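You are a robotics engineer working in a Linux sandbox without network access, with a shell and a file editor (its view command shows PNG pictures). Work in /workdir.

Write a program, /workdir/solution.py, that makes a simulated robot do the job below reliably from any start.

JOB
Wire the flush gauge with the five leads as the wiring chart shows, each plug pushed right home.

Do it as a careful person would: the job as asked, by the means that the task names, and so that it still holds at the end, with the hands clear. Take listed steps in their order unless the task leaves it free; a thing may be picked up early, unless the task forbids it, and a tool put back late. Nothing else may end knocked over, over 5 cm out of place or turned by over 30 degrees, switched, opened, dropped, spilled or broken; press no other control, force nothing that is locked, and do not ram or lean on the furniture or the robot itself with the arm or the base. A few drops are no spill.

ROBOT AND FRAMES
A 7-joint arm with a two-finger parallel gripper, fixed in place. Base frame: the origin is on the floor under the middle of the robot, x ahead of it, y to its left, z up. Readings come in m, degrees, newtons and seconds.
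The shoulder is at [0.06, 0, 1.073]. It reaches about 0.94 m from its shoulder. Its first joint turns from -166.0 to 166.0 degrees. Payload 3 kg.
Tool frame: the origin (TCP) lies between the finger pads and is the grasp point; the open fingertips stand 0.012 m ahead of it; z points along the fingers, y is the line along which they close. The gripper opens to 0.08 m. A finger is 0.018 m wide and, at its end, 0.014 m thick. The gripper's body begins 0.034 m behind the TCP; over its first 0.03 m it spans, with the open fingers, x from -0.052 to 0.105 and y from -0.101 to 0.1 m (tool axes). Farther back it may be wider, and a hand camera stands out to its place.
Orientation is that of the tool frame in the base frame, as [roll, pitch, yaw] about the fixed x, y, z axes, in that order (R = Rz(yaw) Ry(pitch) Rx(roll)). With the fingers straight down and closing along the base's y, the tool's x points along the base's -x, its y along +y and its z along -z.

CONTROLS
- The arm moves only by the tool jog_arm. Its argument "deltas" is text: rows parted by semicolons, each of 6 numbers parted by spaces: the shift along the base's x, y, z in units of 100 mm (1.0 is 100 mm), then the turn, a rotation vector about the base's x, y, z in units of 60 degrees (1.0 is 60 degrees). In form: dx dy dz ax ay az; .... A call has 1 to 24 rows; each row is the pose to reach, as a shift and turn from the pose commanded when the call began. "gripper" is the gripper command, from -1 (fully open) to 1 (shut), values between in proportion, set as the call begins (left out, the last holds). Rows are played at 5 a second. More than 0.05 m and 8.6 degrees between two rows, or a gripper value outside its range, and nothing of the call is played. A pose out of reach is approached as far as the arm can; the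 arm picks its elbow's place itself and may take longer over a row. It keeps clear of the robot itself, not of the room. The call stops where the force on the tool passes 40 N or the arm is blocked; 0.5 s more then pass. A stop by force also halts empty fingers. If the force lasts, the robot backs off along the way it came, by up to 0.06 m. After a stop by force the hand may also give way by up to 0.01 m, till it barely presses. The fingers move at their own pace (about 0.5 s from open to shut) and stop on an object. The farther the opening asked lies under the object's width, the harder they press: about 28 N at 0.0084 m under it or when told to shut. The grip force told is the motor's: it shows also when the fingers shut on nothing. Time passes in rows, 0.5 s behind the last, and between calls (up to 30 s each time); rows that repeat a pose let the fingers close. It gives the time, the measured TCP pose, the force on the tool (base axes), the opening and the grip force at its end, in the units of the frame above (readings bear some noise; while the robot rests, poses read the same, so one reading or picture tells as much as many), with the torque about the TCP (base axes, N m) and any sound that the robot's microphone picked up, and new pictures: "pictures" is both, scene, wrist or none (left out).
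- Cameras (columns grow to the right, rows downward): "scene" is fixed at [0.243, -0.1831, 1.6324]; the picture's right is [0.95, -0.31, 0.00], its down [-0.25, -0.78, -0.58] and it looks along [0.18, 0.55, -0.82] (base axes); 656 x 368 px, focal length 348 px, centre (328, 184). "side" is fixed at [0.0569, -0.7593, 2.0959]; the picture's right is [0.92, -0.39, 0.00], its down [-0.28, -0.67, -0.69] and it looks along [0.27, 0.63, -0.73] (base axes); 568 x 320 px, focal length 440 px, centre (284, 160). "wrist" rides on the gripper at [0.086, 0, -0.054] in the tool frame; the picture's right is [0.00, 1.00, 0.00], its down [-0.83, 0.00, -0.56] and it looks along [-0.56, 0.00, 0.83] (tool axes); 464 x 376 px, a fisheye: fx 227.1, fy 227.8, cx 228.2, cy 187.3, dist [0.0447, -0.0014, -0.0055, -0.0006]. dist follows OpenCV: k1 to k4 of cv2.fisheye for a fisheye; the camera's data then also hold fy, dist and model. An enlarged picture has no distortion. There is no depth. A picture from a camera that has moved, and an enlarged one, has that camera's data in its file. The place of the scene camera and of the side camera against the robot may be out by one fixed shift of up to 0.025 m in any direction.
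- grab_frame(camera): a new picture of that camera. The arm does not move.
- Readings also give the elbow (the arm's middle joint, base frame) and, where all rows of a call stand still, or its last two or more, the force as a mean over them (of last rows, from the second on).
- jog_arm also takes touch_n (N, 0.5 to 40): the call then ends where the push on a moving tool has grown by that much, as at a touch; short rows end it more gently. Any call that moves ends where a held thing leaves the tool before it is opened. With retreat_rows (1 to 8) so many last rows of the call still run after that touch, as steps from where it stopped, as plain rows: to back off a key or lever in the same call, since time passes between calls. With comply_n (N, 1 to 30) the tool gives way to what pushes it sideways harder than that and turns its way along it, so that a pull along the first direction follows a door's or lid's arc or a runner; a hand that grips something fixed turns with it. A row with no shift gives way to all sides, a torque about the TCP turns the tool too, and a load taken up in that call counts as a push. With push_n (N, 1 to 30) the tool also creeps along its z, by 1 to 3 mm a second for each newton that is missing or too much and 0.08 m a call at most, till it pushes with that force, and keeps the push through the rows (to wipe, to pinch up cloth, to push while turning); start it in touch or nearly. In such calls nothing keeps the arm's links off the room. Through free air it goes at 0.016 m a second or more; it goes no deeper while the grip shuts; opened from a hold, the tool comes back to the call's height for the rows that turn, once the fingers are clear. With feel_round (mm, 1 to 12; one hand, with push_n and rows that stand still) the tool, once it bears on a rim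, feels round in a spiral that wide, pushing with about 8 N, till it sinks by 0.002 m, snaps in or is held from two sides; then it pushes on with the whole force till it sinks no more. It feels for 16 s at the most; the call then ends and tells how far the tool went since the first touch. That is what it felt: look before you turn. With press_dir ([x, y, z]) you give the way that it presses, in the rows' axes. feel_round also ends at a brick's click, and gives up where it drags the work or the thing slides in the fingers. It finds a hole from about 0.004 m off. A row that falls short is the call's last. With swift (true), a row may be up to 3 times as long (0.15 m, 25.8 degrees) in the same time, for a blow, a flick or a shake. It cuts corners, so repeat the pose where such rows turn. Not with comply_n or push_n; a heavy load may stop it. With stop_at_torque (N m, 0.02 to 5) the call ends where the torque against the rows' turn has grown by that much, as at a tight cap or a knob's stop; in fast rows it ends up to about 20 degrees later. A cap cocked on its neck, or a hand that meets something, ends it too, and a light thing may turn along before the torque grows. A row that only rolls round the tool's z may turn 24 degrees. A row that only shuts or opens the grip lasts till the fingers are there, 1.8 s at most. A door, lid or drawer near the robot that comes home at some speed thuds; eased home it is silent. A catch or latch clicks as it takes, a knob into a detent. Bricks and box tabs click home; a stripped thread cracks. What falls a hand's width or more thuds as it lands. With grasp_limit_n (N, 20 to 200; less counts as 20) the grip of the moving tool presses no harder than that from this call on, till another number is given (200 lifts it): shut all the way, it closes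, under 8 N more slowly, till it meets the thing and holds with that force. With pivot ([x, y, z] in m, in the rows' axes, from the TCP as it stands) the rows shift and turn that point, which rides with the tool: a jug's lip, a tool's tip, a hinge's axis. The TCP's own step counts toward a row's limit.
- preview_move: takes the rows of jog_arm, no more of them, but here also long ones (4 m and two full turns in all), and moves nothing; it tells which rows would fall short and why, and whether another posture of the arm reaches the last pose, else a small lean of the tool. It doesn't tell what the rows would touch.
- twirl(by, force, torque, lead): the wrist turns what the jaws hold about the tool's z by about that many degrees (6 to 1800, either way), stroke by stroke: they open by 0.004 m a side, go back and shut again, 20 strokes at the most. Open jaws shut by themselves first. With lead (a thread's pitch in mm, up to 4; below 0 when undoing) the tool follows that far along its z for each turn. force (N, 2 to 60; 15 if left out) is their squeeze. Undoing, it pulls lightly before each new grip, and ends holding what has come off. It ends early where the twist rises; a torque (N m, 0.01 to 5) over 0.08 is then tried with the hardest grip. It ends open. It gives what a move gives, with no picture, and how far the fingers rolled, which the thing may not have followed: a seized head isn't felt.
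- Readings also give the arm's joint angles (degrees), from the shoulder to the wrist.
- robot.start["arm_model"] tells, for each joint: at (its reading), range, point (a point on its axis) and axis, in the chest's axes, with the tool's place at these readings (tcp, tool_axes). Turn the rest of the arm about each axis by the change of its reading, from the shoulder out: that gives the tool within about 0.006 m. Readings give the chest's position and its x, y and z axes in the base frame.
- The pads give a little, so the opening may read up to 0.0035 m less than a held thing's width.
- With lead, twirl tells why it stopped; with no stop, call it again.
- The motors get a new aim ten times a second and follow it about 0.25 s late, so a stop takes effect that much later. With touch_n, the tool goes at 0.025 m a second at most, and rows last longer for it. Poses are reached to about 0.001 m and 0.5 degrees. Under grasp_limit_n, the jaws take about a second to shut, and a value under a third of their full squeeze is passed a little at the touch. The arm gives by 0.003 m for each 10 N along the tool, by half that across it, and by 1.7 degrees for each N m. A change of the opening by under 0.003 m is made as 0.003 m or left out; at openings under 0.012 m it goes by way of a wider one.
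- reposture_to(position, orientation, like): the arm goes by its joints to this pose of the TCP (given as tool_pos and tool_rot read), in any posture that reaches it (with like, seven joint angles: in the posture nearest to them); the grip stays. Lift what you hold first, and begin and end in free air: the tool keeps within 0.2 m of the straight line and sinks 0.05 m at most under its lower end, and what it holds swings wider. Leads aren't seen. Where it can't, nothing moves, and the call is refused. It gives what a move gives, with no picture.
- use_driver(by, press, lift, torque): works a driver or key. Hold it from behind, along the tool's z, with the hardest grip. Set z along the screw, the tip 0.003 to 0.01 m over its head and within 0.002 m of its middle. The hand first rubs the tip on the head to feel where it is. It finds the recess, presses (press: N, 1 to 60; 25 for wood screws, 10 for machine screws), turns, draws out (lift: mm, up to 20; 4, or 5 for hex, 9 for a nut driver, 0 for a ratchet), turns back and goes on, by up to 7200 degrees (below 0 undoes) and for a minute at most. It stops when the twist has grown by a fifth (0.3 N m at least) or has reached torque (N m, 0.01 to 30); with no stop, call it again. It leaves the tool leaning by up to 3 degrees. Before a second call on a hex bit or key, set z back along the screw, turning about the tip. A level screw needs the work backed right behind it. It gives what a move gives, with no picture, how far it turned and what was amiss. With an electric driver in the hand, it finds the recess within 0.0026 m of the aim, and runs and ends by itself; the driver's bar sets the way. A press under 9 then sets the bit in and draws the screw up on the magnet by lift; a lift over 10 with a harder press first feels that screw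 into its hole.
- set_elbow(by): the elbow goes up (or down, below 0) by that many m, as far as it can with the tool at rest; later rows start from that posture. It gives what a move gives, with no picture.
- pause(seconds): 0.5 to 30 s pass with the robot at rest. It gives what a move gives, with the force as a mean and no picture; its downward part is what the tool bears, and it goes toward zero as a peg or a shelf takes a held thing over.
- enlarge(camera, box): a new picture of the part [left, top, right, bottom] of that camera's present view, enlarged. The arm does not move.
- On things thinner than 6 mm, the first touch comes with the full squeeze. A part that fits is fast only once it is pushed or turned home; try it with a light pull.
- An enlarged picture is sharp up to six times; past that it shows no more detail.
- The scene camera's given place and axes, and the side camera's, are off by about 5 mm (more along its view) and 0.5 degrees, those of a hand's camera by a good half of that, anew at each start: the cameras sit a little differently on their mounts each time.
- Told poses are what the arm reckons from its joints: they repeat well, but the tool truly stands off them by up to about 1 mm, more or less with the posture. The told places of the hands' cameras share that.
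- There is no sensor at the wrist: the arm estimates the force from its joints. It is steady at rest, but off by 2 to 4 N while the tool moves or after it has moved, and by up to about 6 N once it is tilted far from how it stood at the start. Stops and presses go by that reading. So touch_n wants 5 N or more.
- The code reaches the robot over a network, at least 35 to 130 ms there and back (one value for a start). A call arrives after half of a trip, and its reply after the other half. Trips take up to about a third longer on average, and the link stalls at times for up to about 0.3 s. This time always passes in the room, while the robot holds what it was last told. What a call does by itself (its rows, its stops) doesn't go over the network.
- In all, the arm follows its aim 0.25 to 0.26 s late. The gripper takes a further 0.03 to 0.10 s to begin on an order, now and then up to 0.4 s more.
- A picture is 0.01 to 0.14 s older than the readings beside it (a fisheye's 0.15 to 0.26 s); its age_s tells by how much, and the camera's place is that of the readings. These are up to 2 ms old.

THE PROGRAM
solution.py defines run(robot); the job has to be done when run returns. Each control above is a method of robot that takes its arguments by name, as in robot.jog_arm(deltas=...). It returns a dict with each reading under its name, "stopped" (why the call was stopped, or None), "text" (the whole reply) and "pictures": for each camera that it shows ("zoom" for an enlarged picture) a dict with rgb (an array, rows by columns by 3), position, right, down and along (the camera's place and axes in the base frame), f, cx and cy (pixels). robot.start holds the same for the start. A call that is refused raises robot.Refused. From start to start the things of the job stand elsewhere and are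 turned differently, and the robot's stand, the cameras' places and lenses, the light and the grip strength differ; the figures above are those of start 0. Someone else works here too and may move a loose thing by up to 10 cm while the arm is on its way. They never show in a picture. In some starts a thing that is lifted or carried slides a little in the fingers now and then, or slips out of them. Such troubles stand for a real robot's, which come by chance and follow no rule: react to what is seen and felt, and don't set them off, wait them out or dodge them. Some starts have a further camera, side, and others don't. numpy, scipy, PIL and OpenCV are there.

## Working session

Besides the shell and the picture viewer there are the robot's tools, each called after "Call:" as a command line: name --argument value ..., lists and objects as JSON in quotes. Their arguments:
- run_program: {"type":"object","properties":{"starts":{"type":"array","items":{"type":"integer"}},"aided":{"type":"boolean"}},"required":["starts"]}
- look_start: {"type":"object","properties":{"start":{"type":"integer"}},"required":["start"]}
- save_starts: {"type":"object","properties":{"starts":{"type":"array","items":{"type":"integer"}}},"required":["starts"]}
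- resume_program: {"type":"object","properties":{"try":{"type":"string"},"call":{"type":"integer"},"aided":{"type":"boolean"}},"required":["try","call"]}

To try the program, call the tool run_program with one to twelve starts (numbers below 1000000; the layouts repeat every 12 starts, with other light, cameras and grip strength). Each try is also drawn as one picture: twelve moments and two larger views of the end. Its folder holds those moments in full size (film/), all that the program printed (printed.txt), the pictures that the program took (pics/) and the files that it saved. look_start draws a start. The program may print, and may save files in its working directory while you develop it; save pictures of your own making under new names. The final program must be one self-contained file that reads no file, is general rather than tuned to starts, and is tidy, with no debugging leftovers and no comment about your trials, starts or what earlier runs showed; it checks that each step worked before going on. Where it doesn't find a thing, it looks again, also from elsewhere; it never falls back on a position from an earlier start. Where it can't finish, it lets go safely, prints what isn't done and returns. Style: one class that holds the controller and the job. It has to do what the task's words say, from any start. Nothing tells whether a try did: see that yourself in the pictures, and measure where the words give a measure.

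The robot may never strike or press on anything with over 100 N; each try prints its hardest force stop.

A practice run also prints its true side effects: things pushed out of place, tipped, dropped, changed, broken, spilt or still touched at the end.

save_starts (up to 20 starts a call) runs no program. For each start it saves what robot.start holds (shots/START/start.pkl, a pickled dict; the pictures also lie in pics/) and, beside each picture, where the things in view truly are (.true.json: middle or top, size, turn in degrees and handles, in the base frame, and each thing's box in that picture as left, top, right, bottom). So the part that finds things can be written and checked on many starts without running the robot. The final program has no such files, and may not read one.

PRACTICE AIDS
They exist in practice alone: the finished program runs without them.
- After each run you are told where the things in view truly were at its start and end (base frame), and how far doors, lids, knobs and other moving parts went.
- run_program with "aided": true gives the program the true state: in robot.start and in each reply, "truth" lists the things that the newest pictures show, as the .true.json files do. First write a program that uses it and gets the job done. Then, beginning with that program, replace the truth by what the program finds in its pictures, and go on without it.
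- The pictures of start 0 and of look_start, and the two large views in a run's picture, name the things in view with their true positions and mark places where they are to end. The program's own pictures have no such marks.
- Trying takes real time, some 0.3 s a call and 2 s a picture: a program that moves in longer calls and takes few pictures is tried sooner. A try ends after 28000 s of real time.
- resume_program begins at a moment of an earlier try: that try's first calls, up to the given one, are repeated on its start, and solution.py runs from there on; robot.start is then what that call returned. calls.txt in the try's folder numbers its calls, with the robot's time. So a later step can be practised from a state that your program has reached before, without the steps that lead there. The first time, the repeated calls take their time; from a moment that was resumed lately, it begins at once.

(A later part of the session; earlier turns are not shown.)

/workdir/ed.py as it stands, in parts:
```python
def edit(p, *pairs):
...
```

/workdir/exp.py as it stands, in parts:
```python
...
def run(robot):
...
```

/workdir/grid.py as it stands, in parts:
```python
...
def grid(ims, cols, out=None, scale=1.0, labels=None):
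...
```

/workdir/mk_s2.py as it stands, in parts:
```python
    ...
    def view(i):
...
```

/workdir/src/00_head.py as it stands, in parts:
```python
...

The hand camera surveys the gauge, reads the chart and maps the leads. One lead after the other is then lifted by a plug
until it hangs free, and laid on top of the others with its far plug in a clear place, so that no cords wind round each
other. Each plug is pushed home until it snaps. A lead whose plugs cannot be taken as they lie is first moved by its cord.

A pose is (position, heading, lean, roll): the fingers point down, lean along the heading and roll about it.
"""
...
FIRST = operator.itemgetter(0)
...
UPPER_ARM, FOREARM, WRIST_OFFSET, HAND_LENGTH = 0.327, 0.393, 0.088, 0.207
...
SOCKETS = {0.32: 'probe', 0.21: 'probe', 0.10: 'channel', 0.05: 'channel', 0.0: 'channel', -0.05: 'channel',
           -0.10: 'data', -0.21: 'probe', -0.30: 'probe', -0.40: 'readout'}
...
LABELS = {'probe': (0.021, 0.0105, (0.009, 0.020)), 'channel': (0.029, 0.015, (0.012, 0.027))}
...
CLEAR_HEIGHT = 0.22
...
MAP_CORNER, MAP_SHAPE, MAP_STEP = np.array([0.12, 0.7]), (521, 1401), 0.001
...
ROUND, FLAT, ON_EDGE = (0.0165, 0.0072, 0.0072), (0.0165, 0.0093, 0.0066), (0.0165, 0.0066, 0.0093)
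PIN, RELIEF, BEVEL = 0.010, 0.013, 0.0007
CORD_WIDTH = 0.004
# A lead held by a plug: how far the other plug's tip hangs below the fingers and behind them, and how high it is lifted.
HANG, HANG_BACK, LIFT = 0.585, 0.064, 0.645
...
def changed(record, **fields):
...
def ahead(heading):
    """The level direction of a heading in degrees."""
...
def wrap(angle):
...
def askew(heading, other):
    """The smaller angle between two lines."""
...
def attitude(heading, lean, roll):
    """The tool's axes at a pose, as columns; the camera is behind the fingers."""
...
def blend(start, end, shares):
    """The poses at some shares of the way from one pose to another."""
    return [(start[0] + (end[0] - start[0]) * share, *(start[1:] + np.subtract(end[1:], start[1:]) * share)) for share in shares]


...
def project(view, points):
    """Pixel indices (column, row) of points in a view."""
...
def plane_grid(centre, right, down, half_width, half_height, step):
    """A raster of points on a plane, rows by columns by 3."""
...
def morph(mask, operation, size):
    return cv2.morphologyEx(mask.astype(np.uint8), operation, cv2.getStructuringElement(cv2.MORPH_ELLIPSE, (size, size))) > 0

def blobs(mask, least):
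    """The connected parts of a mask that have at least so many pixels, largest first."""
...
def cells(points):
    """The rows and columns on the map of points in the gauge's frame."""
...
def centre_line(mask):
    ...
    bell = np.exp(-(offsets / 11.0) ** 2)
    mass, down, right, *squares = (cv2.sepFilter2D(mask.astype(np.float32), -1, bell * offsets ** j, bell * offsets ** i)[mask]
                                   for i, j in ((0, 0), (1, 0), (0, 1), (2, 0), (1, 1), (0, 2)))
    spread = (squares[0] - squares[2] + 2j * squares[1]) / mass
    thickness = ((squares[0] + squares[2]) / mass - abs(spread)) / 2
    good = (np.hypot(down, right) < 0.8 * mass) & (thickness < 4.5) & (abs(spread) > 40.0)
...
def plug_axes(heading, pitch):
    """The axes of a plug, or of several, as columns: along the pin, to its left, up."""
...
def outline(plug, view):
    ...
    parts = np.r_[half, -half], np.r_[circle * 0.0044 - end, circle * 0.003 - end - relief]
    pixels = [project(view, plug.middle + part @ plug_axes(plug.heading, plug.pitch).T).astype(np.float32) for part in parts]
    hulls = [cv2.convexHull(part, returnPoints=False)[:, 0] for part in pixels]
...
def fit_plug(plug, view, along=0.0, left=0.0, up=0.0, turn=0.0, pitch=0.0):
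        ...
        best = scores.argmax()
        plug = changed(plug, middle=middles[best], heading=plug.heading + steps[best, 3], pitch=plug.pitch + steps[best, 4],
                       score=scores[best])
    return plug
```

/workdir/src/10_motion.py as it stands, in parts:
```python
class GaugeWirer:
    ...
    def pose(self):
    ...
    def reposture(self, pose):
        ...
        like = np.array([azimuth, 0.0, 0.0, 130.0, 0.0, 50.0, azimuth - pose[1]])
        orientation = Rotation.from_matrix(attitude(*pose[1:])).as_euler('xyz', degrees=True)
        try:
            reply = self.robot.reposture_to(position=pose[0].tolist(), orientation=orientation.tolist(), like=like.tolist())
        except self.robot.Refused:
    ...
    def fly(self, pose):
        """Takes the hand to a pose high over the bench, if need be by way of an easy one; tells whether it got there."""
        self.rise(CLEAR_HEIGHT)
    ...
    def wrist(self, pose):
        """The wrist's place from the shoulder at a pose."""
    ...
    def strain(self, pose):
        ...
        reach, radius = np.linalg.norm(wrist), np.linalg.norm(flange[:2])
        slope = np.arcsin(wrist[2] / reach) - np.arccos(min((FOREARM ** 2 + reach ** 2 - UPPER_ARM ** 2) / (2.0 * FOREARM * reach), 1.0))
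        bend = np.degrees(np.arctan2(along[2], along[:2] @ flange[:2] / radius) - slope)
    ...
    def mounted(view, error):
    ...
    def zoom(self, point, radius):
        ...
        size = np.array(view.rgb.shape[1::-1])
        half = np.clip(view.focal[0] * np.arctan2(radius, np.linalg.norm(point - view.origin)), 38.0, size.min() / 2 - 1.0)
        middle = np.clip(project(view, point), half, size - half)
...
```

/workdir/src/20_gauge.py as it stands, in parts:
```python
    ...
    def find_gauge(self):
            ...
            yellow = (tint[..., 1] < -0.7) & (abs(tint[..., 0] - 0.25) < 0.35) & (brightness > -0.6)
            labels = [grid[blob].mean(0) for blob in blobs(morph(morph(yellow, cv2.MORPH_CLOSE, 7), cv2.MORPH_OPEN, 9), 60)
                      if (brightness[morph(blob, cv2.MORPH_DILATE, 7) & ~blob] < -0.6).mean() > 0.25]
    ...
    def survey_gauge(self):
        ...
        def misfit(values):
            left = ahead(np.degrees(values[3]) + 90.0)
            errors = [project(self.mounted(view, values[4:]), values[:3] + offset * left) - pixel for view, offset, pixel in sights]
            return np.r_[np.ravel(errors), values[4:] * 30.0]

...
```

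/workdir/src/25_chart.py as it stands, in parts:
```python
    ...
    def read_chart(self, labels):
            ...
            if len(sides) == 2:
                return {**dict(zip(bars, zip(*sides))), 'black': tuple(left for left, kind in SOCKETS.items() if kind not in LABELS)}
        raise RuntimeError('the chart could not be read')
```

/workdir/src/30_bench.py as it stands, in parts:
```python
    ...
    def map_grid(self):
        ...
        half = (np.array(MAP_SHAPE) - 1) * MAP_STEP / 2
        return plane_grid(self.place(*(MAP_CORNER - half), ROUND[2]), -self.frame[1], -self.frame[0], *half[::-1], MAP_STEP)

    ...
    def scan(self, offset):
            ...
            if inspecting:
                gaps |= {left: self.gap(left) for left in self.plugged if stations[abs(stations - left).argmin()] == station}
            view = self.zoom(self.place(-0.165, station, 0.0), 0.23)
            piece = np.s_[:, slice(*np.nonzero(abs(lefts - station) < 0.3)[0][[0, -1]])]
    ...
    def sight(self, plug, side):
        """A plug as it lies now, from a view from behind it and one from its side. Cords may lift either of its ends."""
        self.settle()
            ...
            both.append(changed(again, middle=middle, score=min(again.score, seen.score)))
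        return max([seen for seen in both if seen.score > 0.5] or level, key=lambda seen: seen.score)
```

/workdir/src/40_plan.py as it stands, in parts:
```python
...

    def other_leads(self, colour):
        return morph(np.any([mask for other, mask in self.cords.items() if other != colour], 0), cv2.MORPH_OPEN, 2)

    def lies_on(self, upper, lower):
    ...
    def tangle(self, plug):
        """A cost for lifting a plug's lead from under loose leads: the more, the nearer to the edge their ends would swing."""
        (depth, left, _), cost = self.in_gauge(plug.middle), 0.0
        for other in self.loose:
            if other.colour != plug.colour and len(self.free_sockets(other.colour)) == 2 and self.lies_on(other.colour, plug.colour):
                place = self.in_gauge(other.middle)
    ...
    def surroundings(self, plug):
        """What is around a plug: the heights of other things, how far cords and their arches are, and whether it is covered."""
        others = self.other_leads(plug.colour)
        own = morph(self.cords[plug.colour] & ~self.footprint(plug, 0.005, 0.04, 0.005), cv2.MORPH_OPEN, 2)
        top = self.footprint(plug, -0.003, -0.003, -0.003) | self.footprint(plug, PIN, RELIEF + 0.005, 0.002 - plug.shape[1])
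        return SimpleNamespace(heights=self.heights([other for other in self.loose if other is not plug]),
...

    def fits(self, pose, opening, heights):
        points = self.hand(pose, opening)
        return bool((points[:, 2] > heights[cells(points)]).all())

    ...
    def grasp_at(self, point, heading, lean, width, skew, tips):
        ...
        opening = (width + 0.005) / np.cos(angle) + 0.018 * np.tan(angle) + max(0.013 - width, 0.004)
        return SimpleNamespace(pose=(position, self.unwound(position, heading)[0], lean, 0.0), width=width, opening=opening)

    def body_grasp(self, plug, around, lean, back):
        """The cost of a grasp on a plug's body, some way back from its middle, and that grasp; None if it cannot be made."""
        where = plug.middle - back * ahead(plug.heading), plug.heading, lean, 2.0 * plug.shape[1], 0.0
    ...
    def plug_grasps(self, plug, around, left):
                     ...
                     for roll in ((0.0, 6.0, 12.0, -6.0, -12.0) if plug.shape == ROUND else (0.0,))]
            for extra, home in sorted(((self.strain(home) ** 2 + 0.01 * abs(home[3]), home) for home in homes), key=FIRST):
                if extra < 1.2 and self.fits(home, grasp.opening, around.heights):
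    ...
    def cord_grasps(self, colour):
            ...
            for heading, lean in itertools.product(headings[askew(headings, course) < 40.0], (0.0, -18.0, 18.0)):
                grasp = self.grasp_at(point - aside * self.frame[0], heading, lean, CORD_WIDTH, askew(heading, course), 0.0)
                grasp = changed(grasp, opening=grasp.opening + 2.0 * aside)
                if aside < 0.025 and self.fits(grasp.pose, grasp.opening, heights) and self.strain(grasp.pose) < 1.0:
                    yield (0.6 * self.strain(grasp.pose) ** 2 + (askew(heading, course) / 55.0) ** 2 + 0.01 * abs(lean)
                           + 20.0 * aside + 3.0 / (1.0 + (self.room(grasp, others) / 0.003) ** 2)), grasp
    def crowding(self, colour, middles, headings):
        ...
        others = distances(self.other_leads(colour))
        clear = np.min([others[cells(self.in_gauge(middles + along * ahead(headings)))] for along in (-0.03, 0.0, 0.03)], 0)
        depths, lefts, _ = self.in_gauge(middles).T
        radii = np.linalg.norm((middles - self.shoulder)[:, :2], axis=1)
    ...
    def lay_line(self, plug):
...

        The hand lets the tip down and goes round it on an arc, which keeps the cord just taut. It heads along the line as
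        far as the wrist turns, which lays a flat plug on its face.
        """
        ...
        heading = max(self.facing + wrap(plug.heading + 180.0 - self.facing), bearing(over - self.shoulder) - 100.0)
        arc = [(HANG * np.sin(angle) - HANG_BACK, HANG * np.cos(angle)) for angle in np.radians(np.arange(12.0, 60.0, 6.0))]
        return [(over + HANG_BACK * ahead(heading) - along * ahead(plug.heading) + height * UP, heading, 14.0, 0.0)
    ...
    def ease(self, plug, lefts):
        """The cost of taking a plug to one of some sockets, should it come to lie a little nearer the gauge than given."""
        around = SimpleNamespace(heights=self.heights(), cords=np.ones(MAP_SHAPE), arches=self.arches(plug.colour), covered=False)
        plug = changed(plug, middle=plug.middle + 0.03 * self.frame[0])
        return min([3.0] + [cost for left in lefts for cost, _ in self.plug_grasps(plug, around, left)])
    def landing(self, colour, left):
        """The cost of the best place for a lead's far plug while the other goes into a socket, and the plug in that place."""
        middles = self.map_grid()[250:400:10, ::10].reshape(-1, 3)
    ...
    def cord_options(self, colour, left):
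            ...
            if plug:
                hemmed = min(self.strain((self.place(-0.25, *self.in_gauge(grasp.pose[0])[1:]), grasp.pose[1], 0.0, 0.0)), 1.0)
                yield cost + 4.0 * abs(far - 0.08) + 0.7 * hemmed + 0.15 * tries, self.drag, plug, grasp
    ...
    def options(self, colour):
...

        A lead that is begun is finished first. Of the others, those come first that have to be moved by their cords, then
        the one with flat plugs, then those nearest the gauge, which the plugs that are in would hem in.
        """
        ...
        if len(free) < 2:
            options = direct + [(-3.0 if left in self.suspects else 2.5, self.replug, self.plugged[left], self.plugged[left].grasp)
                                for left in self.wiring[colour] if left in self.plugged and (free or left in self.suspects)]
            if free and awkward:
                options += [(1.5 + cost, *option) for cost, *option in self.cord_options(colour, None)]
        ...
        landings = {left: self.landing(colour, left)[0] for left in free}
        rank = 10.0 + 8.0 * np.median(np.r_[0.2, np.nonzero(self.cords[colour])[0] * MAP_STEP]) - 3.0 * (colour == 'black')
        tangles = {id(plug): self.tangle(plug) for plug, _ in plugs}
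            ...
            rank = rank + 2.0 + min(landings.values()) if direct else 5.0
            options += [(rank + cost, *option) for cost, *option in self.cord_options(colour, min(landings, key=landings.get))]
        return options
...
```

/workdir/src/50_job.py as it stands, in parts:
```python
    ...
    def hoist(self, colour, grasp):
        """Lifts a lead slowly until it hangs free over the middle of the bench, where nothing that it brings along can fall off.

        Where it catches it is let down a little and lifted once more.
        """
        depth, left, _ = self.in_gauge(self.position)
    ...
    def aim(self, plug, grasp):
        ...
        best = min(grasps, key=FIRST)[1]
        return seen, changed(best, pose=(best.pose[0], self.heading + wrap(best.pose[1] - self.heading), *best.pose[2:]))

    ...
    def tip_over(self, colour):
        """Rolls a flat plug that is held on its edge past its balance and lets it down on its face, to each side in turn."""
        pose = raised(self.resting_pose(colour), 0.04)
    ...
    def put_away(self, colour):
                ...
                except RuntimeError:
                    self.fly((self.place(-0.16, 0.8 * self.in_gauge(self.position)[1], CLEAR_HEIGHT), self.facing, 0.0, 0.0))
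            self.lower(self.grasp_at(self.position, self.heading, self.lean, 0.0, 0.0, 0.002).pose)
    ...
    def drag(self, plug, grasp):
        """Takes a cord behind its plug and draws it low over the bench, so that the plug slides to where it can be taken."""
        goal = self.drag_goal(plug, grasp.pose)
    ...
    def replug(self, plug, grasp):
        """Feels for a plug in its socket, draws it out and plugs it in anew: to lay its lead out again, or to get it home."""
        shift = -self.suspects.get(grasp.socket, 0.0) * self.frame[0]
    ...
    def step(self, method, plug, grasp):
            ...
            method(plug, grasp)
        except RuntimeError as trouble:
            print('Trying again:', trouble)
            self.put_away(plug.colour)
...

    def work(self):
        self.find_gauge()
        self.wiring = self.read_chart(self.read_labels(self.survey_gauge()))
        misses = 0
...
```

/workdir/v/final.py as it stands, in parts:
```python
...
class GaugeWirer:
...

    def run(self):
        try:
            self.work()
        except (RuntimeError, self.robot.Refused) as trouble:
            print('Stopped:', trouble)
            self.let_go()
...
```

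```bash
cd /workdir; mkdir -p old/v7; cp src/*.py old/v7/; cat src/*.py > old/v7/all.txt
cat > tidy1.py <<'EOF'
from ed import *
edit('src/00_head.py',
('''The hand camera surveys the gauge, reads the chart and maps the leads. One lead after the other is then lifted by a plug
until it hangs free, and laid on top of the others with its far plug in a clear place, so that no cords wind round each
other. Each plug is pushed home until it snaps. A lead whose plugs cannot be taken as they lie is first moved by its cord.
''','''The hand camera surveys the gauge, reads the chart and maps the leads. One lead after the other is then lifted by a plug
until it hangs free, and laid on top of the others with its far plug in a clear place, so that no cords wind round each
other. Each plug is pushed home until it snaps. A lead whose plugs cannot be taken as they lie is first moved by its
cord. The bench is mapped anew before each step, and all plugs are inspected at the end.
'''),
("# A lead held by a plug: how far the other plug's tip hangs below the fingers and behind them, and how high it is lifted.",
 "# A lead held by a plug: how far its other tip hangs below the fingers and behind them, and how high it is lifted."),
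("    return [(start[0] + (end[0] - start[0]) * share, *(start[1:] + np.subtract(end[1:], start[1:]) * share)) for share in shares]",
 "    shift, turn = end[0] - start[0], np.subtract(end[1:], start[1:])\n    return [(start[0] + shift * share, *(start[1:] + turn * share)) for share in shares]"),
("    return cv2.morphologyEx(mask.astype(np.uint8), operation, cv2.getStructuringElement(cv2.MORPH_ELLIPSE, (size, size))) > 0",
 "    disc = cv2.getStructuringElement(cv2.MORPH_ELLIPSE, (size, size))\n    return cv2.morphologyEx(mask.astype(np.uint8), operation, disc) > 0"),
('''    mass, down, right, *squares = (cv2.sepFilter2D(mask.astype(np.float32), -1, bell * offsets ** j, bell * offsets ** i)[mask]
                                   for i, j in ((0, 0), (1, 0), (0, 1), (2, 0), (1, 1), (0, 2)))
''','''    mass, down, right, *squares = (
        cv2.sepFilter2D(mask.astype(np.float32), -1, bell * offsets ** j, bell * offsets ** i)[mask]
        for i, j in ((0, 0), (1, 0), (0, 1), (2, 0), (1, 1), (0, 2)))
'''),
("    pixels = [project(view, plug.middle + part @ plug_axes(plug.heading, plug.pitch).T).astype(np.float32) for part in parts]",
 "    axes = plug_axes(plug.heading, plug.pitch)\n    pixels = [project(view, plug.middle + part @ axes.T).astype(np.float32) for part in parts]"),
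('''        plug = changed(plug, middle=middles[best], heading=plug.heading + steps[best, 3], pitch=plug.pitch + steps[best, 4],
                       score=scores[best])
''','''        plug = changed(plug, middle=middles[best], heading=plug.heading + steps[best, 3],
                       pitch=plug.pitch + steps[best, 4], score=scores[best])
'''),
)
edit('src/10_motion.py',
('''        orientation = Rotation.from_matrix(attitude(*pose[1:])).as_euler('xyz', degrees=True)
''','''        angles = Rotation.from_matrix(attitude(*pose[1:])).as_euler('xyz', degrees=True)
'''),
("orientation=orientation.tolist()","orientation=angles.tolist()"),
('"""Takes the hand to a pose high over the bench, if need be by way of an easy one; tells whether it got there."""',
 '"""Takes the hand to a high pose, if need be by way of an easy one; tells whether it got there."""'),
("        slope = np.arcsin(wrist[2] / reach) - np.arccos(min((FOREARM ** 2 + reach ** 2 - UPPER_ARM ** 2) / (2.0 * FOREARM * reach), 1.0))",
 "        cosine = (FOREARM ** 2 + reach ** 2 - UPPER_ARM ** 2) / (2.0 * FOREARM * reach)\n        slope = np.arcsin(wrist[2] / reach) - np.arccos(min(cosine, 1.0))"),
("        half = np.clip(view.focal[0] * np.arctan2(radius, np.linalg.norm(point - view.origin)), 38.0, size.min() / 2 - 1.0)",
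 "        angle = np.arctan2(radius, np.linalg.norm(point - view.origin))\n        half = np.clip(view.focal[0] * angle, 38.0, size.min() / 2 - 1.0)"),
)
edit('src/20_gauge.py',
("            labels = [grid[blob].mean(0) for blob in blobs(morph(morph(yellow, cv2.MORPH_CLOSE, 7), cv2.MORPH_OPEN, 9), 60)",
 "            yellow = morph(morph(yellow, cv2.MORPH_CLOSE, 7), cv2.MORPH_OPEN, 9)\n            labels = [grid[blob].mean(0) for blob in blobs(yellow, 60)"),
("            errors = [project(self.mounted(view, values[4:]), values[:3] + offset * left) - pixel for view, offset, pixel in sights]",
 "            errors = [project(self.mounted(view, values[4:]), values[:3] + offset * left) - pixel\n                      for view, offset, pixel in sights]"),
)
edit('src/25_chart.py',
("                return {**dict(zip(bars, zip(*sides))), 'black': tuple(left for left, kind in SOCKETS.items() if kind not in LABELS)}",
 "                flat = tuple(left for left, kind in SOCKETS.items() if kind not in LABELS)\n                return {**dict(zip(bars, zip(*sides))), 'black': flat}"),
)
edit('src/30_bench.py',
("        return plane_grid(self.place(*(MAP_CORNER - half), ROUND[2]), -self.frame[1], -self.frame[0], *half[::-1], MAP_STEP)",
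 "        middle = self.place(*(MAP_CORNER - half), ROUND[2])\n        return plane_grid(middle, -self.frame[1], -self.frame[0], *half[::-1], MAP_STEP)"),
("                gaps |= {left: self.gap(left) for left in self.plugged if stations[abs(stations - left).argmin()] == station}",
 "                gaps |= {left: self.gap(left) for left in self.plugged\n                         if stations[abs(stations - left).argmin()] == station}"),
('"""A plug as it lies now, from a view from behind it and one from its side. Cords may lift either of its ends."""',
 '"""A plug as it lies now, seen from behind and from its side. Cords may lift either of its ends."""'),
("or level, key=lambda seen: seen.score)\n","or level, key=lambda seen: seen.score)\n\n"),
)
edit('src/40_plan.py',
('''        """A cost for lifting a plug's lead from under loose leads: the more, the nearer to the edge their ends would swing."""''',
 '''        """A cost for lifting a lead from under loose ones: the more, the nearer to the edge their ends would swing."""'''),
("            if other.colour != plug.colour and len(self.free_sockets(other.colour)) == 2 and self.lies_on(other.colour, plug.colour):",
 "            untouched = other.colour != plug.colour and len(self.free_sockets(other.colour)) == 2\n            if untouched and self.lies_on(other.colour, plug.colour):"),
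('"""What is around a plug: the heights of other things, how far cords and their arches are, and whether it is covered."""',
 '"""Around a plug: the heights of other things, how far cords and their arches are, and if it is covered."""'),
("        top = self.footprint(plug, -0.003, -0.003, -0.003) | self.footprint(plug, PIN, RELIEF + 0.005, 0.002 - plug.shape[1])",
 "        top = (self.footprint(plug, -0.003, -0.003, -0.003)\n               | self.footprint(plug, PIN, RELIEF + 0.005, 0.002 - plug.shape[1]))"),
("        return SimpleNamespace(pose=(position, self.unwound(position, heading)[0], lean, 0.0), width=width, opening=opening)",
 "        pose = position, self.unwound(position, heading)[0], lean, 0.0\n        return SimpleNamespace(pose=pose, width=width, opening=opening)"),
('''"""The cost of a grasp on a plug's body, some way back from its middle, and that grasp; None if it cannot be made."""''',
 '''"""The cost of a grasp on a plug's body, some way back from its middle, and that grasp; or None."""'''),
("            for extra, home in sorted(((self.strain(home) ** 2 + 0.01 * abs(home[3]), home) for home in homes), key=FIRST):",
 "            homes = [(self.strain(home) ** 2 + 0.01 * abs(home[3]), home) for home in homes]\n            for extra, home in sorted(homes, key=FIRST):"),
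("                grasp = self.grasp_at(point - aside * self.frame[0], heading, lean, CORD_WIDTH, askew(heading, course), 0.0)",
 "                skew = askew(heading, course)\n                grasp = self.grasp_at(point - aside * self.frame[0], heading, lean, CORD_WIDTH, skew, 0.0)"),
("(askew(heading, course) / 55.0) ** 2","(skew / 55.0) ** 2"),
("        clear = np.min([others[cells(self.in_gauge(middles + along * ahead(headings)))] for along in (-0.03, 0.0, 0.03)], 0)",
 "        clear = np.min([others[cells(self.in_gauge(middles + along * ahead(headings)))]\n                        for along in (-0.03, 0.0, 0.03)], 0)"),
('''        The hand lets the tip down and goes round it on an arc, which keeps the cord just taut. It heads along the line as
        far as the wrist turns, which lays a flat plug on its face.''',
'''        The hand lets the tip down and goes round it on an arc, which keeps the cord just taut. It heads along the line
        as far as the wrist turns, which lays a flat plug on its face.'''),
("        arc = [(HANG * np.sin(angle) - HANG_BACK, HANG * np.cos(angle)) for angle in np.radians(np.arange(12.0, 60.0, 6.0))]",
 "        angles = np.radians(np.arange(12.0, 60.0, 6.0))\n        arc = zip(HANG * np.sin(angles) - HANG_BACK, HANG * np.cos(angles))"),
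('"""The cost of taking a plug to one of some sockets, should it come to lie a little nearer the gauge than given."""',
 '"""The cost of taking a plug to one of some sockets, should it come to lie a little nearer the gauge."""'),
("        around = SimpleNamespace(heights=self.heights(), cords=np.ones(MAP_SHAPE), arches=self.arches(plug.colour), covered=False)",
 "        around = SimpleNamespace(heights=self.heights(), cords=np.ones(MAP_SHAPE), arches=self.arches(plug.colour),\n                                 covered=False)"),
('''"""The cost of the best place for a lead's far plug while the other goes into a socket, and the plug in that place."""''',
 '''"""The cost of the best place for a lead's far plug while the other goes into a socket, and the plug there."""'''),
("                hemmed = min(self.strain((self.place(-0.25, *self.in_gauge(grasp.pose[0])[1:]), grasp.pose[1], 0.0, 0.0)), 1.0)",
 "                drawn = self.place(-0.25, *self.in_gauge(grasp.pose[0])[1:]), grasp.pose[1], 0.0, 0.0\n                hemmed = min(self.strain(drawn), 1.0)"),
('''        A lead that is begun is finished first. Of the others, those come first that have to be moved by their cords, then
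        the one with flat plugs, then those nearest the gauge, which the plugs that are in would hem in.''',
'''        A lead that is begun is finished first. Of the others, those come first that have to be moved by their cords,
        then the one with flat plugs, then those nearest the gauge, which the plugs that are in would hem in.'''),
('''            options = direct + [(-3.0 if left in self.suspects else 2.5, self.replug, self.plugged[left], self.plugged[left].grasp)
                                for left in self.wiring[colour] if left in self.plugged and (free or left in self.suspects)]
''','''            seated = [(left, self.plugged[left]) for left in self.wiring[colour] if left in self.plugged]
            options = direct + [(-3.0 if left in self.suspects else 2.5, self.replug, plug, plug.grasp)
                                for left, plug in seated if free or left in self.suspects]
'''),
("        rank = 10.0 + 8.0 * np.median(np.r_[0.2, np.nonzero(self.cords[colour])[0] * MAP_STEP]) - 3.0 * (colour == 'black')",
 "        distance = np.median(np.r_[0.2, np.nonzero(self.cords[colour])[0] * MAP_STEP])\n        rank = 10.0 + 8.0 * distance - 3.0 * (colour == 'black')"),
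("            options += [(rank + cost, *option) for cost, *option in self.cord_options(colour, min(landings, key=landings.get))]",
 "            left = min(landings, key=landings.get)\n            options += [(rank + cost, *option) for cost, *option in self.cord_options(colour, left)]"),
("    def fits(self, pose, opening, heights):\n", '    def fits(self, pose, opening, heights):\n        """Tells whether the hand at a pose stays above a map of heights."""\n'),
("    def other_leads(self, colour):\n", '    def other_leads(self, colour):\n        """The cells on which the other leads lie."""\n'),
)
edit('src/50_job.py',
('''        """Lifts a lead slowly until it hangs free over the middle of the bench, where nothing that it brings along can fall off.

        Where it catches it is let down a little and lifted once more.
''','''        """Lifts a lead slowly until it hangs free over the middle of the bench.

        Nothing that it brings along can fall off there. Where it catches it is let down a little and lifted once more.
'''),
("        return seen, changed(best, pose=(best.pose[0], self.heading + wrap(best.pose[1] - self.heading), *best.pose[2:]))",
 "        heading = self.heading + wrap(best.pose[1] - self.heading)\n        return seen, changed(best, pose=(best.pose[0], heading, *best.pose[2:]))"),
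('"""Rolls a flat plug that is held on its edge past its balance and lets it down on its face, to each side in turn."""',
 '"""Rolls a flat plug that is held on its edge past its balance and lets it down, to each side in turn."""'),
("                    self.fly((self.place(-0.16, 0.8 * self.in_gauge(self.position)[1], CLEAR_HEIGHT), self.facing, 0.0, 0.0))",
 "                    left = 0.8 * self.in_gauge(self.position)[1]\n                    self.fly((self.place(-0.16, left, CLEAR_HEIGHT), self.facing, 0.0, 0.0))"),
('"""Takes a cord behind its plug and draws it low over the bench, so that the plug slides to where it can be taken."""',
 '"""Draws a cord low over the bench, so that its plug slides to where it can be taken."""'),
('"""Feels for a plug in its socket, draws it out and plugs it in anew: to lay its lead out again, or to get it home."""',
 '"""Draws a plug out of its socket and plugs it in anew: to lay its lead out again, or to get it home."""'),
("        except RuntimeError as trouble:\n            print('Trying again:'","        except (RuntimeError, self.robot.Refused) as trouble:\n            print('Trying again:'"),
("    def work(self):\n",'    def work(self):\n        """Looks at the bench and does the best next step, until all plugs are in and were seen to be home."""\n'),
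("    def run(self):\n",'    def run(self):\n        """Does the job and tells what is left undone."""\n'),
)
EOF
python tidy1.py && cat src/*.py > /tmp/new.py && awk 'length>120 {print FILENAME":"FNR": "$0}' src/*.py; python - <<'EOF'
import ast,difflib
def norm(p):
    t=ast.parse(open(p).read())
    for n in ast.walk(t):
        if isinstance(n,(ast.FunctionDef,ast.ClassDef,ast.Module)) and ast.get_docstring(n): n.body=n.body[1:]
    return ast.unparse(t).split('\n')
d=[l for l in difflib.unified_diff(norm('/workdir/old/v7/all.txt'),norm('/tmp/new.py'),lineterm='',n=0) if l[0] in '+-']
print(len(d)); print('\n'.join(x[:1]+x[1:].strip() for x in d))
EOF
cat exp.py; cat mk.sh; cat dev_rec.py
```

```text
_LOG = open('log.txt', 'w', buffering=1)
_RESUME = None
_CAP = 2400
def _log(*a): print(*a, file=_LOG)
def _mm(p, n=0): return '(' + ','.join('%.*f' % (n, v) for v in _W.in_gauge(np.array(p))*1000) + ')'
def _f(x):
    if isinstance(x, SimpleNamespace):
        d = vars(x)
        if 'middle' in d: return '<%s%s%s h%.1f p%.1f s%.2f>' % (x.colour, '|' if x.shape == ON_EDGE else '', _mm(x.middle, 1), wrap(x.heading), x.pitch, d.get('score', 0))
        if 'opening' in d and 'pose' in d: return '<G%s h%.0f l%.0f o%.0f ->%s r%.0f>' % (_mm(x.pose[0]), x.pose[1], x.pose[2], x.opening*1000, d.get('socket'), d.get('roll', 0))
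        return ''
    if isinstance(x, tuple) and len(x) == 4 and isinstance(x[0], np.ndarray): return '<P%s h%.0f l%.0f r%.0f>' % (_mm(x[0], 1), *x[1:])
    if isinstance(x, (list, tuple)): return ' '.join(_f(v) for v in x)
    if isinstance(x, np.ndarray): return ''
    if isinstance(x, float): return '%.4g' % x
    return str(x)
def _truths(w, since):
    out = {}
    for name, kw, rep in w.robot.calls[since:]:
        if isinstance(rep, dict):
            for t in rep.get('truth') or []:
                if 'plug' in t['name']: out[(t['name'], tuple(np.round(t['centre'], 2)))] = t
    return list(out.values())
def _tf(t): return '%s%s h%.0f t%s' % (t['name'][:3], _mm(t['centre']), wrap(t['yaw'] + 90), t['tilt'])
_STEPS = ('connect', 'fetch', 'replug', 'drag')
def _wrap(name):
    f = getattr(GaugeWirer, name)
    def g(self, *a, **k):
        global _W; _W = self
        n0, t0 = len(self.robot.calls), _time.process_time()
        if name == 'scan' and self.reply['clock'] > _CAP: raise RuntimeError('CAP')
        if name == 'scan' and self.wiring: _log('PLUGGED #%d' % n0, {l: (p.colour, p.grasp.pose[0].round(5).tolist(), *map(float, p.grasp.pose[1:]), float(p.grasp.width), float(p.grasp.opening)) for l, p in self.plugged.items()})
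        if name in _STEPS: _log('#%d t%.0f CHOICE %s %s %s' % (n0, self.reply['clock'], name, a[0].colour, _f(a[1])))
        try: r = f(self, *a, **k)
        except RuntimeError as e:
            if not getattr(e, 'told', 0): _log('#%d-%d %s TROUBLE %s | at %s w%s' % (n0, len(self.robot.calls), name, e, _mm(self.position, 1) if self.origin is not None else '', self.width))
            e.told = 1; raise
        r_ = _f(r) if name not in ('survey_gauge', 'choice', 'read_chart') else ''
        if name == 'scan':
            T = _truths(self, n0)
            r_ = ' '.join('%s(%.0f,%.0f,%.0f)' % (p.colour[:3], *(self.in_gauge(p.middle)[:2]*1000), wrap(p.heading)) for p in sorted(self.loose, key=lambda p: p.colour)) + ' plugged %d' % len(self.plugged)
            if self.suspects: r_ += ' SUSPECTS %s' % self.suspects
            for t in T:
                d = self.in_gauge(np.array(t['centre']))
                if d[2] > 0.04 and -0.03 < d[0] and min(abs(d[1] - l) for l in SOCKETS) < 0.004:
                    if d[0] < -0.0205 or not any(abs(d[1] - l) < 0.004 for l in self.plugged): r_ += ' ODD ' + _tf(t)
                elif not any(p.colour in t['name'] and np.linalg.norm((p.middle - t['centre'])[:2]) < 0.012 for p in self.loose): r_ += ' MISSED ' + _tf(t)
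            if T:
                for p in self.loose:
                    if not any(p.colour in t['name'] and np.linalg.norm((p.middle - t['centre'])[:2]) < 0.012 for t in T): r_ += ' FALSE ' + _f(p)
        if name == 'survey_gauge': _log('STATE', *self.place(0, 0, SOCKET_HEIGHT), self.facing, *self.camera_error)
        if name == 'read_chart': r_ = str(r)
        if name == 'approach':
            if r: return r
            r_ = 'FAILED ' + _f(a[0])
        if name == 'draw_out': r_ = 'landing %s' % _mm(self.landings[a[0]][-1])
        if name == 'gap':
            if abs(r) < 0.001: return r
            r_ = '%s %.1f' % (a[0], r * 1000)
        if name in ('sight', 'in_hand'):
            T = _truths(self, n0); p = r
            r_ += ' from ' + _f(a[0]) + (' TRUE ' + _tf(min(T, key=lambda t: np.linalg.norm(t['centre'] - p.middle))) if T else '')
        if name == 'side_view': r_ = 'NONE' if r is None else 'h%.0f l%.0f' % (self.heading, self.lean)
        if name in ('take', 'insert', 'tip_over', 'lay'): r_ += ' at %s F%s w%s' % (_mm(self.position, 1), self.reply['wrist_force'], self.width)
        if name in ('plug_in', 'hoist', 'aim', 'carry', 'sweep', 'finish', 'keep_hold', *_STEPS): return r
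        _log('#%d-%d t%.0f cpu%.1f %s %s' % (n0, len(self.robot.calls), self.reply['clock'], _time.process_time() - t0, name, r_))
        return r
    setattr(GaugeWirer, name, g)
for _n in ('survey_gauge', 'read_chart', 'scan', 'gap', 'in_hand', 'hoist', 'choice', 'side_view', 'drag_goal', 'insert', 'tip_over', 'sight', 'aim', 'take', 'lay', 'carry', 'sweep', 'draw_out', 'enter', 'push', 'pull_out', 'finish', 'plug_in', 'put_away', 'work', *_STEPS):
    if hasattr(GaugeWirer, _n): _wrap(_n)
_note = GaugeWirer.note
def _note2(self, reply):
    r = _note(self, reply)
    if self.origin is not None and (reply.get('stopped') or 'out of reach' in reply['text'] or reply.get('heard')):
        _log('   ! #%d %s h%.0f l%.0f F%s w%s %s %s %s' % (len(self.robot.calls) - 1, _mm(self.position, 1), self.heading, self.lean, reply['wrist_force'], self.width, reply.get('stopped') or '', reply.get('heard') or '', 'OUT OF REACH' if 'out of reach' in reply['text'] else ''))
    return r
GaugeWirer.note = _note2
def _set_plugged(w, table):
    for left, (colour, position, heading, lean, roll, width, opening) in table.items():
        plug = new_plug(colour, None, w.facing)
        w.plugged[left] = changed(plug, middle=w.place(-plug.shape[0], left, SOCKET_HEIGHT), grasp=SimpleNamespace(pose=(np.array(position), heading, lean, roll), width=width, opening=opening, socket=left, roll=roll))

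def run(robot):
    robot = _Rec(robot)
    if _RESUME:
        robot.start = {**robot.start, **_RESUME['start']}
        def _survey(self):
            v = _RESUME['state']; self.set_frame(np.array(v[:3]) - [0, 0, 0.045], v[3]); self.camera_error = np.array(v[4:]); _set_plugged(self, _RESUME['plugged']); _log('STATE', *v)
        GaugeWirer.find_gauge = GaugeWirer.read_labels = lambda *a: None; GaugeWirer.survey_gauge = _survey
        GaugeWirer.read_chart = lambda *a: {'red': (0.32, 0.05), 'yellow': (0.21, 0.1), 'green': (-0.21, -0.05), 'blue': (-0.3, 0.0), 'black': (-0.1, -0.4)}
    try:
        GaugeWirer(robot).run()
    finally:
        robot.save()
cd /workdir; cat src/*.py dev_rec.py exp.py $1 > solution.py; python -m pyflakes solution.py 2>/dev/null | head; python -c "import ast;ast.parse(open('solution.py').read())"

import pickle as _pickle, time as _time
class _Rec:
    """dev only: records every reply"""
    def __init__(s, robot):
        s._r = robot; s.start = robot.start; s.Refused = robot.Refused; s.calls = []
    def __getattr__(s, name):
        f = getattr(s._r, name)
        def call(**kw):
            try: rep = f(**kw)
            except s._r.Refused as e:
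                s.calls.append((name, kw, str(e))); _log('   ! REFUSED', name, e); raise
            s.calls.append((name, kw, _pack(rep))); return rep
        return call
    def save(s):
        _pickle.dump((_pack(s.start), s.calls), open('rec.pkl', 'wb'))
def _pack(rep):
    rep = dict(rep)
    rep['pictures'] = {k: {**p, 'rgb': cv2.imencode('.png', p['rgb'])[1].tobytes()} for k, p in (rep.get('pictures') or {}).items()}
    return rep
def _brief(rep):
    extra = [l for l in rep['text'].split('\n') if l.split(':')[0] not in ('clock','tool_pos','tool_rot','wrist_force','torque','gripper_width','gripper_force','joint angles','elbow','chest position','chest axes') and not l.startswith('joints allow')]
    return 't %s %s %s F %s w %s %s q %s %s' % (rep['clock'], rep['tool_pos'], rep['tool_rot'], rep['wrist_force'], rep['gripper_width'], rep['gripper_force'], [int(q) for q in rep['joint angles']], extra)
np.set_printoptions(precision=4, suppress=True, linewidth=200)Traceback (most recent call last):
  File "/workdir/tidy1.py", line 113, in <module>
    edit('src/50_job.py',
    ~~~~^^^^^^^^^^^^^^^^^
    ('''        """Lifts a lead slowly until it hangs free over the middle of the bench, where nothing that it brings along can fall off.
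    ^^^^^^^^^^^^^^^^^^^^^^^^^^^^^^^^^^^^^^^^^^^^^^^^^^^^^^^^^^^^^^^^^^^^^^^^^^^^^^^^^^^^^^^^^^^^^^^^^^^^^^^^^^^^^^^^^^^^^^^^^^^^^^^^^^^^^
    ...<18 lines>...
    ("    def run(self):\n",'    def run(self):\n        """Does the job and tells what is left undone."""\n'),
    ^^^^^^^^^^^^^^^^^^^^^^^^^^^^^^^^^^^^^^^^^^^^^^^^^^^^^^^^^^^^^^^^^^^^^^^^^^^^^^^^^^^^^^^^^^^^^^^^^^^^^^^^^^^
    )
    ^
  File "/workdir/ed.py", line 4, in edit
    assert s.count(a)==1,(p,a,s.count(a)); s=s.replace(a,b)
           ^^^^^^^^^^^^^
AssertionError: ('src/50_job.py', '    def run(self):\n', 0)
Traceback (most recent call last):
  File "<stdin>", line 7, in <module>
  File "<stdin>", line 3, in norm
FileNotFoundError: [Errno 2] No such file or directory: '/tmp/new.py'
```

```bash
cd /workdir; cp old/v7/[0-9]*.py src/; python - <<'EOF'
s=open('tidy1.py').read()
a='''("    def work(self):\\n",'''
i=s.index(a)
import re
print(open('src/60_run.py').read())
s=s.replace('''("    def run(self):\\n",''',''')\nedit('src/60_run.py',\n("    def run(self):\\n",''')
open('tidy1.py','w').write(s)
EOF
python tidy1.py && cat src/*.py > /tmp/new.py && awk 'length>120 {print FILENAME":"FNR": "$0}' src/*.py; python - <<'EOF'
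import ast,difflib
def norm(p):
    t=ast.parse(open(p).read())
    for n in ast.walk(t):
        if isinstance(n,(ast.FunctionDef,ast.ClassDef,ast.Module)) and ast.get_docstring(n): n.body=n.body[1:]
    return ast.unparse(t).split('\n')
d=[l for l in difflib.unified_diff(norm('/workdir/old/v7/all.txt'),norm('/tmp/new.py'),lineterm='',n=0) if l[0] in '+-']
print(len(d)); print('\n'.join(x[:1]+x[1:].strip() for x in d))
EOF
```

```text
    def run(self):
        try:
            self.work()
        except (RuntimeError, self.robot.Refused) as trouble:
            print('Stopped:', trouble)
            self.let_go()
        for colour in COLOURS:
            count = sum(plug.colour == colour and left not in self.suspects for left, plug in self.plugged.items())
            if count < 2:
                print('Not done: the %s lead has %d of its 2 plugs in.' % (colour, count))


def run(robot):
    GaugeWirer(robot).run()

67
---
+++
-return [(start[0] + (end[0] - start[0]) * share, *start[1:] + np.subtract(end[1:], start[1:]) * share) for share in shares]
+shift, turn = (end[0] - start[0], np.subtract(end[1:], start[1:]))
+return [(start[0] + shift * share, *start[1:] + turn * share) for share in shares]
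-return cv2.morphologyEx(mask.astype(np.uint8), operation, cv2.getStructuringElement(cv2.MORPH_ELLIPSE, (size, size))) > 0
+disc = cv2.getStructuringElement(cv2.MORPH_ELLIPSE, (size, size))
+return cv2.morphologyEx(mask.astype(np.uint8), operation, disc) > 0
-pixels = [project(view, plug.middle + part @ plug_axes(plug.heading, plug.pitch).T).astype(np.float32) for part in parts]
+axes = plug_axes(plug.heading, plug.pitch)
+pixels = [project(view, plug.middle + part @ axes.T).astype(np.float32) for part in parts]
-orientation = Rotation.from_matrix(attitude(*pose[1:])).as_euler('xyz', degrees=True)
+angles = Rotation.from_matrix(attitude(*pose[1:])).as_euler('xyz', degrees=True)
-reply = self.robot.reposture_to(position=pose[0].tolist(), orientation=orientation.tolist(), like=like.tolist())
+reply = self.robot.reposture_to(position=pose[0].tolist(), orientation=angles.tolist(), like=like.tolist())
-slope = np.arcsin(wrist[2] / reach) - np.arccos(min((FOREARM ** 2 + reach ** 2 - UPPER_ARM ** 2) / (2.0 * FOREARM * reach), 1.0))
+cosine = (FOREARM ** 2 + reach ** 2 - UPPER_ARM ** 2) / (2.0 * FOREARM * reach)
+slope = np.arcsin(wrist[2] / reach) - np.arccos(min(cosine, 1.0))
-half = np.clip(view.focal[0] * np.arctan2(radius, np.linalg.norm(point - view.origin)), 38.0, size.min() / 2 - 1.0)
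+angle = np.arctan2(radius, np.linalg.norm(point - view.origin))
+half = np.clip(view.focal[0] * angle, 38.0, size.min() / 2 - 1.0)
-labels = [grid[blob].mean(0) for blob in blobs(morph(morph(yellow, cv2.MORPH_CLOSE, 7), cv2.MORPH_OPEN, 9), 60) if (brightness[morph(blob, cv2.MORPH_DILATE, 7) & ~blob] < -0.6).mean() > 0.25]
+yellow = morph(morph(yellow, cv2.MORPH_CLOSE, 7), cv2.MORPH_OPEN, 9)
+labels = [grid[blob].mean(0) for blob in blobs(yellow, 60) if (brightness[morph(blob, cv2.MORPH_DILATE, 7) & ~blob] < -0.6).mean() > 0.25]
-return {**dict(zip(bars, zip(*sides))), 'black': tuple((left for left, kind in SOCKETS.items() if kind not in LABELS))}
+flat = tuple((left for left, kind in SOCKETS.items() if kind not in LABELS))
+return {**dict(zip(bars, zip(*sides))), 'black': flat}
-return plane_grid(self.place(*MAP_CORNER - half, ROUND[2]), -self.frame[1], -self.frame[0], *half[::-1], MAP_STEP)
+middle = self.place(*MAP_CORNER - half, ROUND[2])
+return plane_grid(middle, -self.frame[1], -self.frame[0], *half[::-1], MAP_STEP)
-if other.colour != plug.colour and len(self.free_sockets(other.colour)) == 2 and self.lies_on(other.colour, plug.colour):
+untouched = other.colour != plug.colour and len(self.free_sockets(other.colour)) == 2
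+if untouched and self.lies_on(other.colour, plug.colour):
-return SimpleNamespace(pose=(position, self.unwound(position, heading)[0], lean, 0.0), width=width, opening=opening)
+pose = (position, self.unwound(position, heading)[0], lean, 0.0)
+return SimpleNamespace(pose=pose, width=width, opening=opening)
-for extra, home in sorted(((self.strain(home) ** 2 + 0.01 * abs(home[3]), home) for home in homes), key=FIRST):
+homes = [(self.strain(home) ** 2 + 0.01 * abs(home[3]), home) for home in homes]
+for extra, home in sorted(homes, key=FIRST):
-grasp = self.grasp_at(point - aside * self.frame[0], heading, lean, CORD_WIDTH, askew(heading, course), 0.0)
+skew = askew(heading, course)
+grasp = self.grasp_at(point - aside * self.frame[0], heading, lean, CORD_WIDTH, skew, 0.0)
-yield (0.6 * self.strain(grasp.pose) ** 2 + (askew(heading, course) / 55.0) ** 2 + 0.01 * abs(lean) + 20.0 * aside + 3.0 / (1.0 + (self.room(grasp, others) / 0.003) ** 2), grasp)
+yield (0.6 * self.strain(grasp.pose) ** 2 + (skew / 55.0) ** 2 + 0.01 * abs(lean) + 20.0 * aside + 3.0 / (1.0 + (self.room(grasp, others) / 0.003) ** 2), grasp)
-arc = [(HANG * np.sin(angle) - HANG_BACK, HANG * np.cos(angle)) for angle in np.radians(np.arange(12.0, 60.0, 6.0))]
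+angles = np.radians(np.arange(12.0, 60.0, 6.0))
+arc = zip(HANG * np.sin(angles) - HANG_BACK, HANG * np.cos(angles))
-hemmed = min(self.strain((self.place(-0.25, *self.in_gauge(grasp.pose[0])[1:]), grasp.pose[1], 0.0, 0.0)), 1.0)
+drawn = (self.place(-0.25, *self.in_gauge(grasp.pose[0])[1:]), grasp.pose[1], 0.0, 0.0)
+hemmed = min(self.strain(drawn), 1.0)
-options = direct + [(-3.0 if left in self.suspects else 2.5, self.replug, self.plugged[left], self.plugged[left].grasp) for left in self.wiring[colour] if left in self.plugged and (free or left in self.suspects)]
+seated = [(left, self.plugged[left]) for left in self.wiring[colour] if left in self.plugged]
+options = direct + [(-3.0 if left in self.suspects else 2.5, self.replug, plug, plug.grasp) for left, plug in seated if free or left in self.suspects]
-rank = 10.0 + 8.0 * np.median(np.r_[0.2, np.nonzero(self.cords[colour])[0] * MAP_STEP]) - 3.0 * (colour == 'black')
+distance = np.median(np.r_[0.2, np.nonzero(self.cords[colour])[0] * MAP_STEP])
+rank = 10.0 + 8.0 * distance - 3.0 * (colour == 'black')
-options += [(rank + cost, *option) for cost, *option in self.cord_options(colour, min(landings, key=landings.get))]
+left = min(landings, key=landings.get)
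+options += [(rank + cost, *option) for cost, *option in self.cord_options(colour, left)]
-return (seen, changed(best, pose=(best.pose[0], self.heading + wrap(best.pose[1] - self.heading), *best.pose[2:])))
+heading = self.heading + wrap(best.pose[1] - self.heading)
+return (seen, changed(best, pose=(best.pose[0], heading, *best.pose[2:])))
-self.fly((self.place(-0.16, 0.8 * self.in_gauge(self.position)[1], CLEAR_HEIGHT), self.facing, 0.0, 0.0))
+left = 0.8 * self.in_gauge(self.position)[1]
+self.fly((self.place(-0.16, left, CLEAR_HEIGHT), self.facing, 0.0, 0.0))
-except RuntimeError as trouble:
+except (RuntimeError, self.robot.Refused) as trouble:
```

```bash
cd /workdir; sh mk.sh; cat lgs.sh; ls runs | tail -3
```

```text
for d in runs/$1_start*; do r=$(basename $d); echo == $r; python lg.py $r | grep -v "push 0.00[5-9]\|drag_goal\| work$" | sed 's/ o[0-9]* ->/ >/; s/connect/c/; s/draw_out landing/L/; s/<G//; s/ t[0-9]* / /' | cut -c1-170 | awk '/^#[0-9]+ (c|L) /{printf "%s | ", $0; n=1; next} {if(n)print ""; n=0; print} END{if(n)print ""}'; done
040_start11
040_start8
040_start9
```

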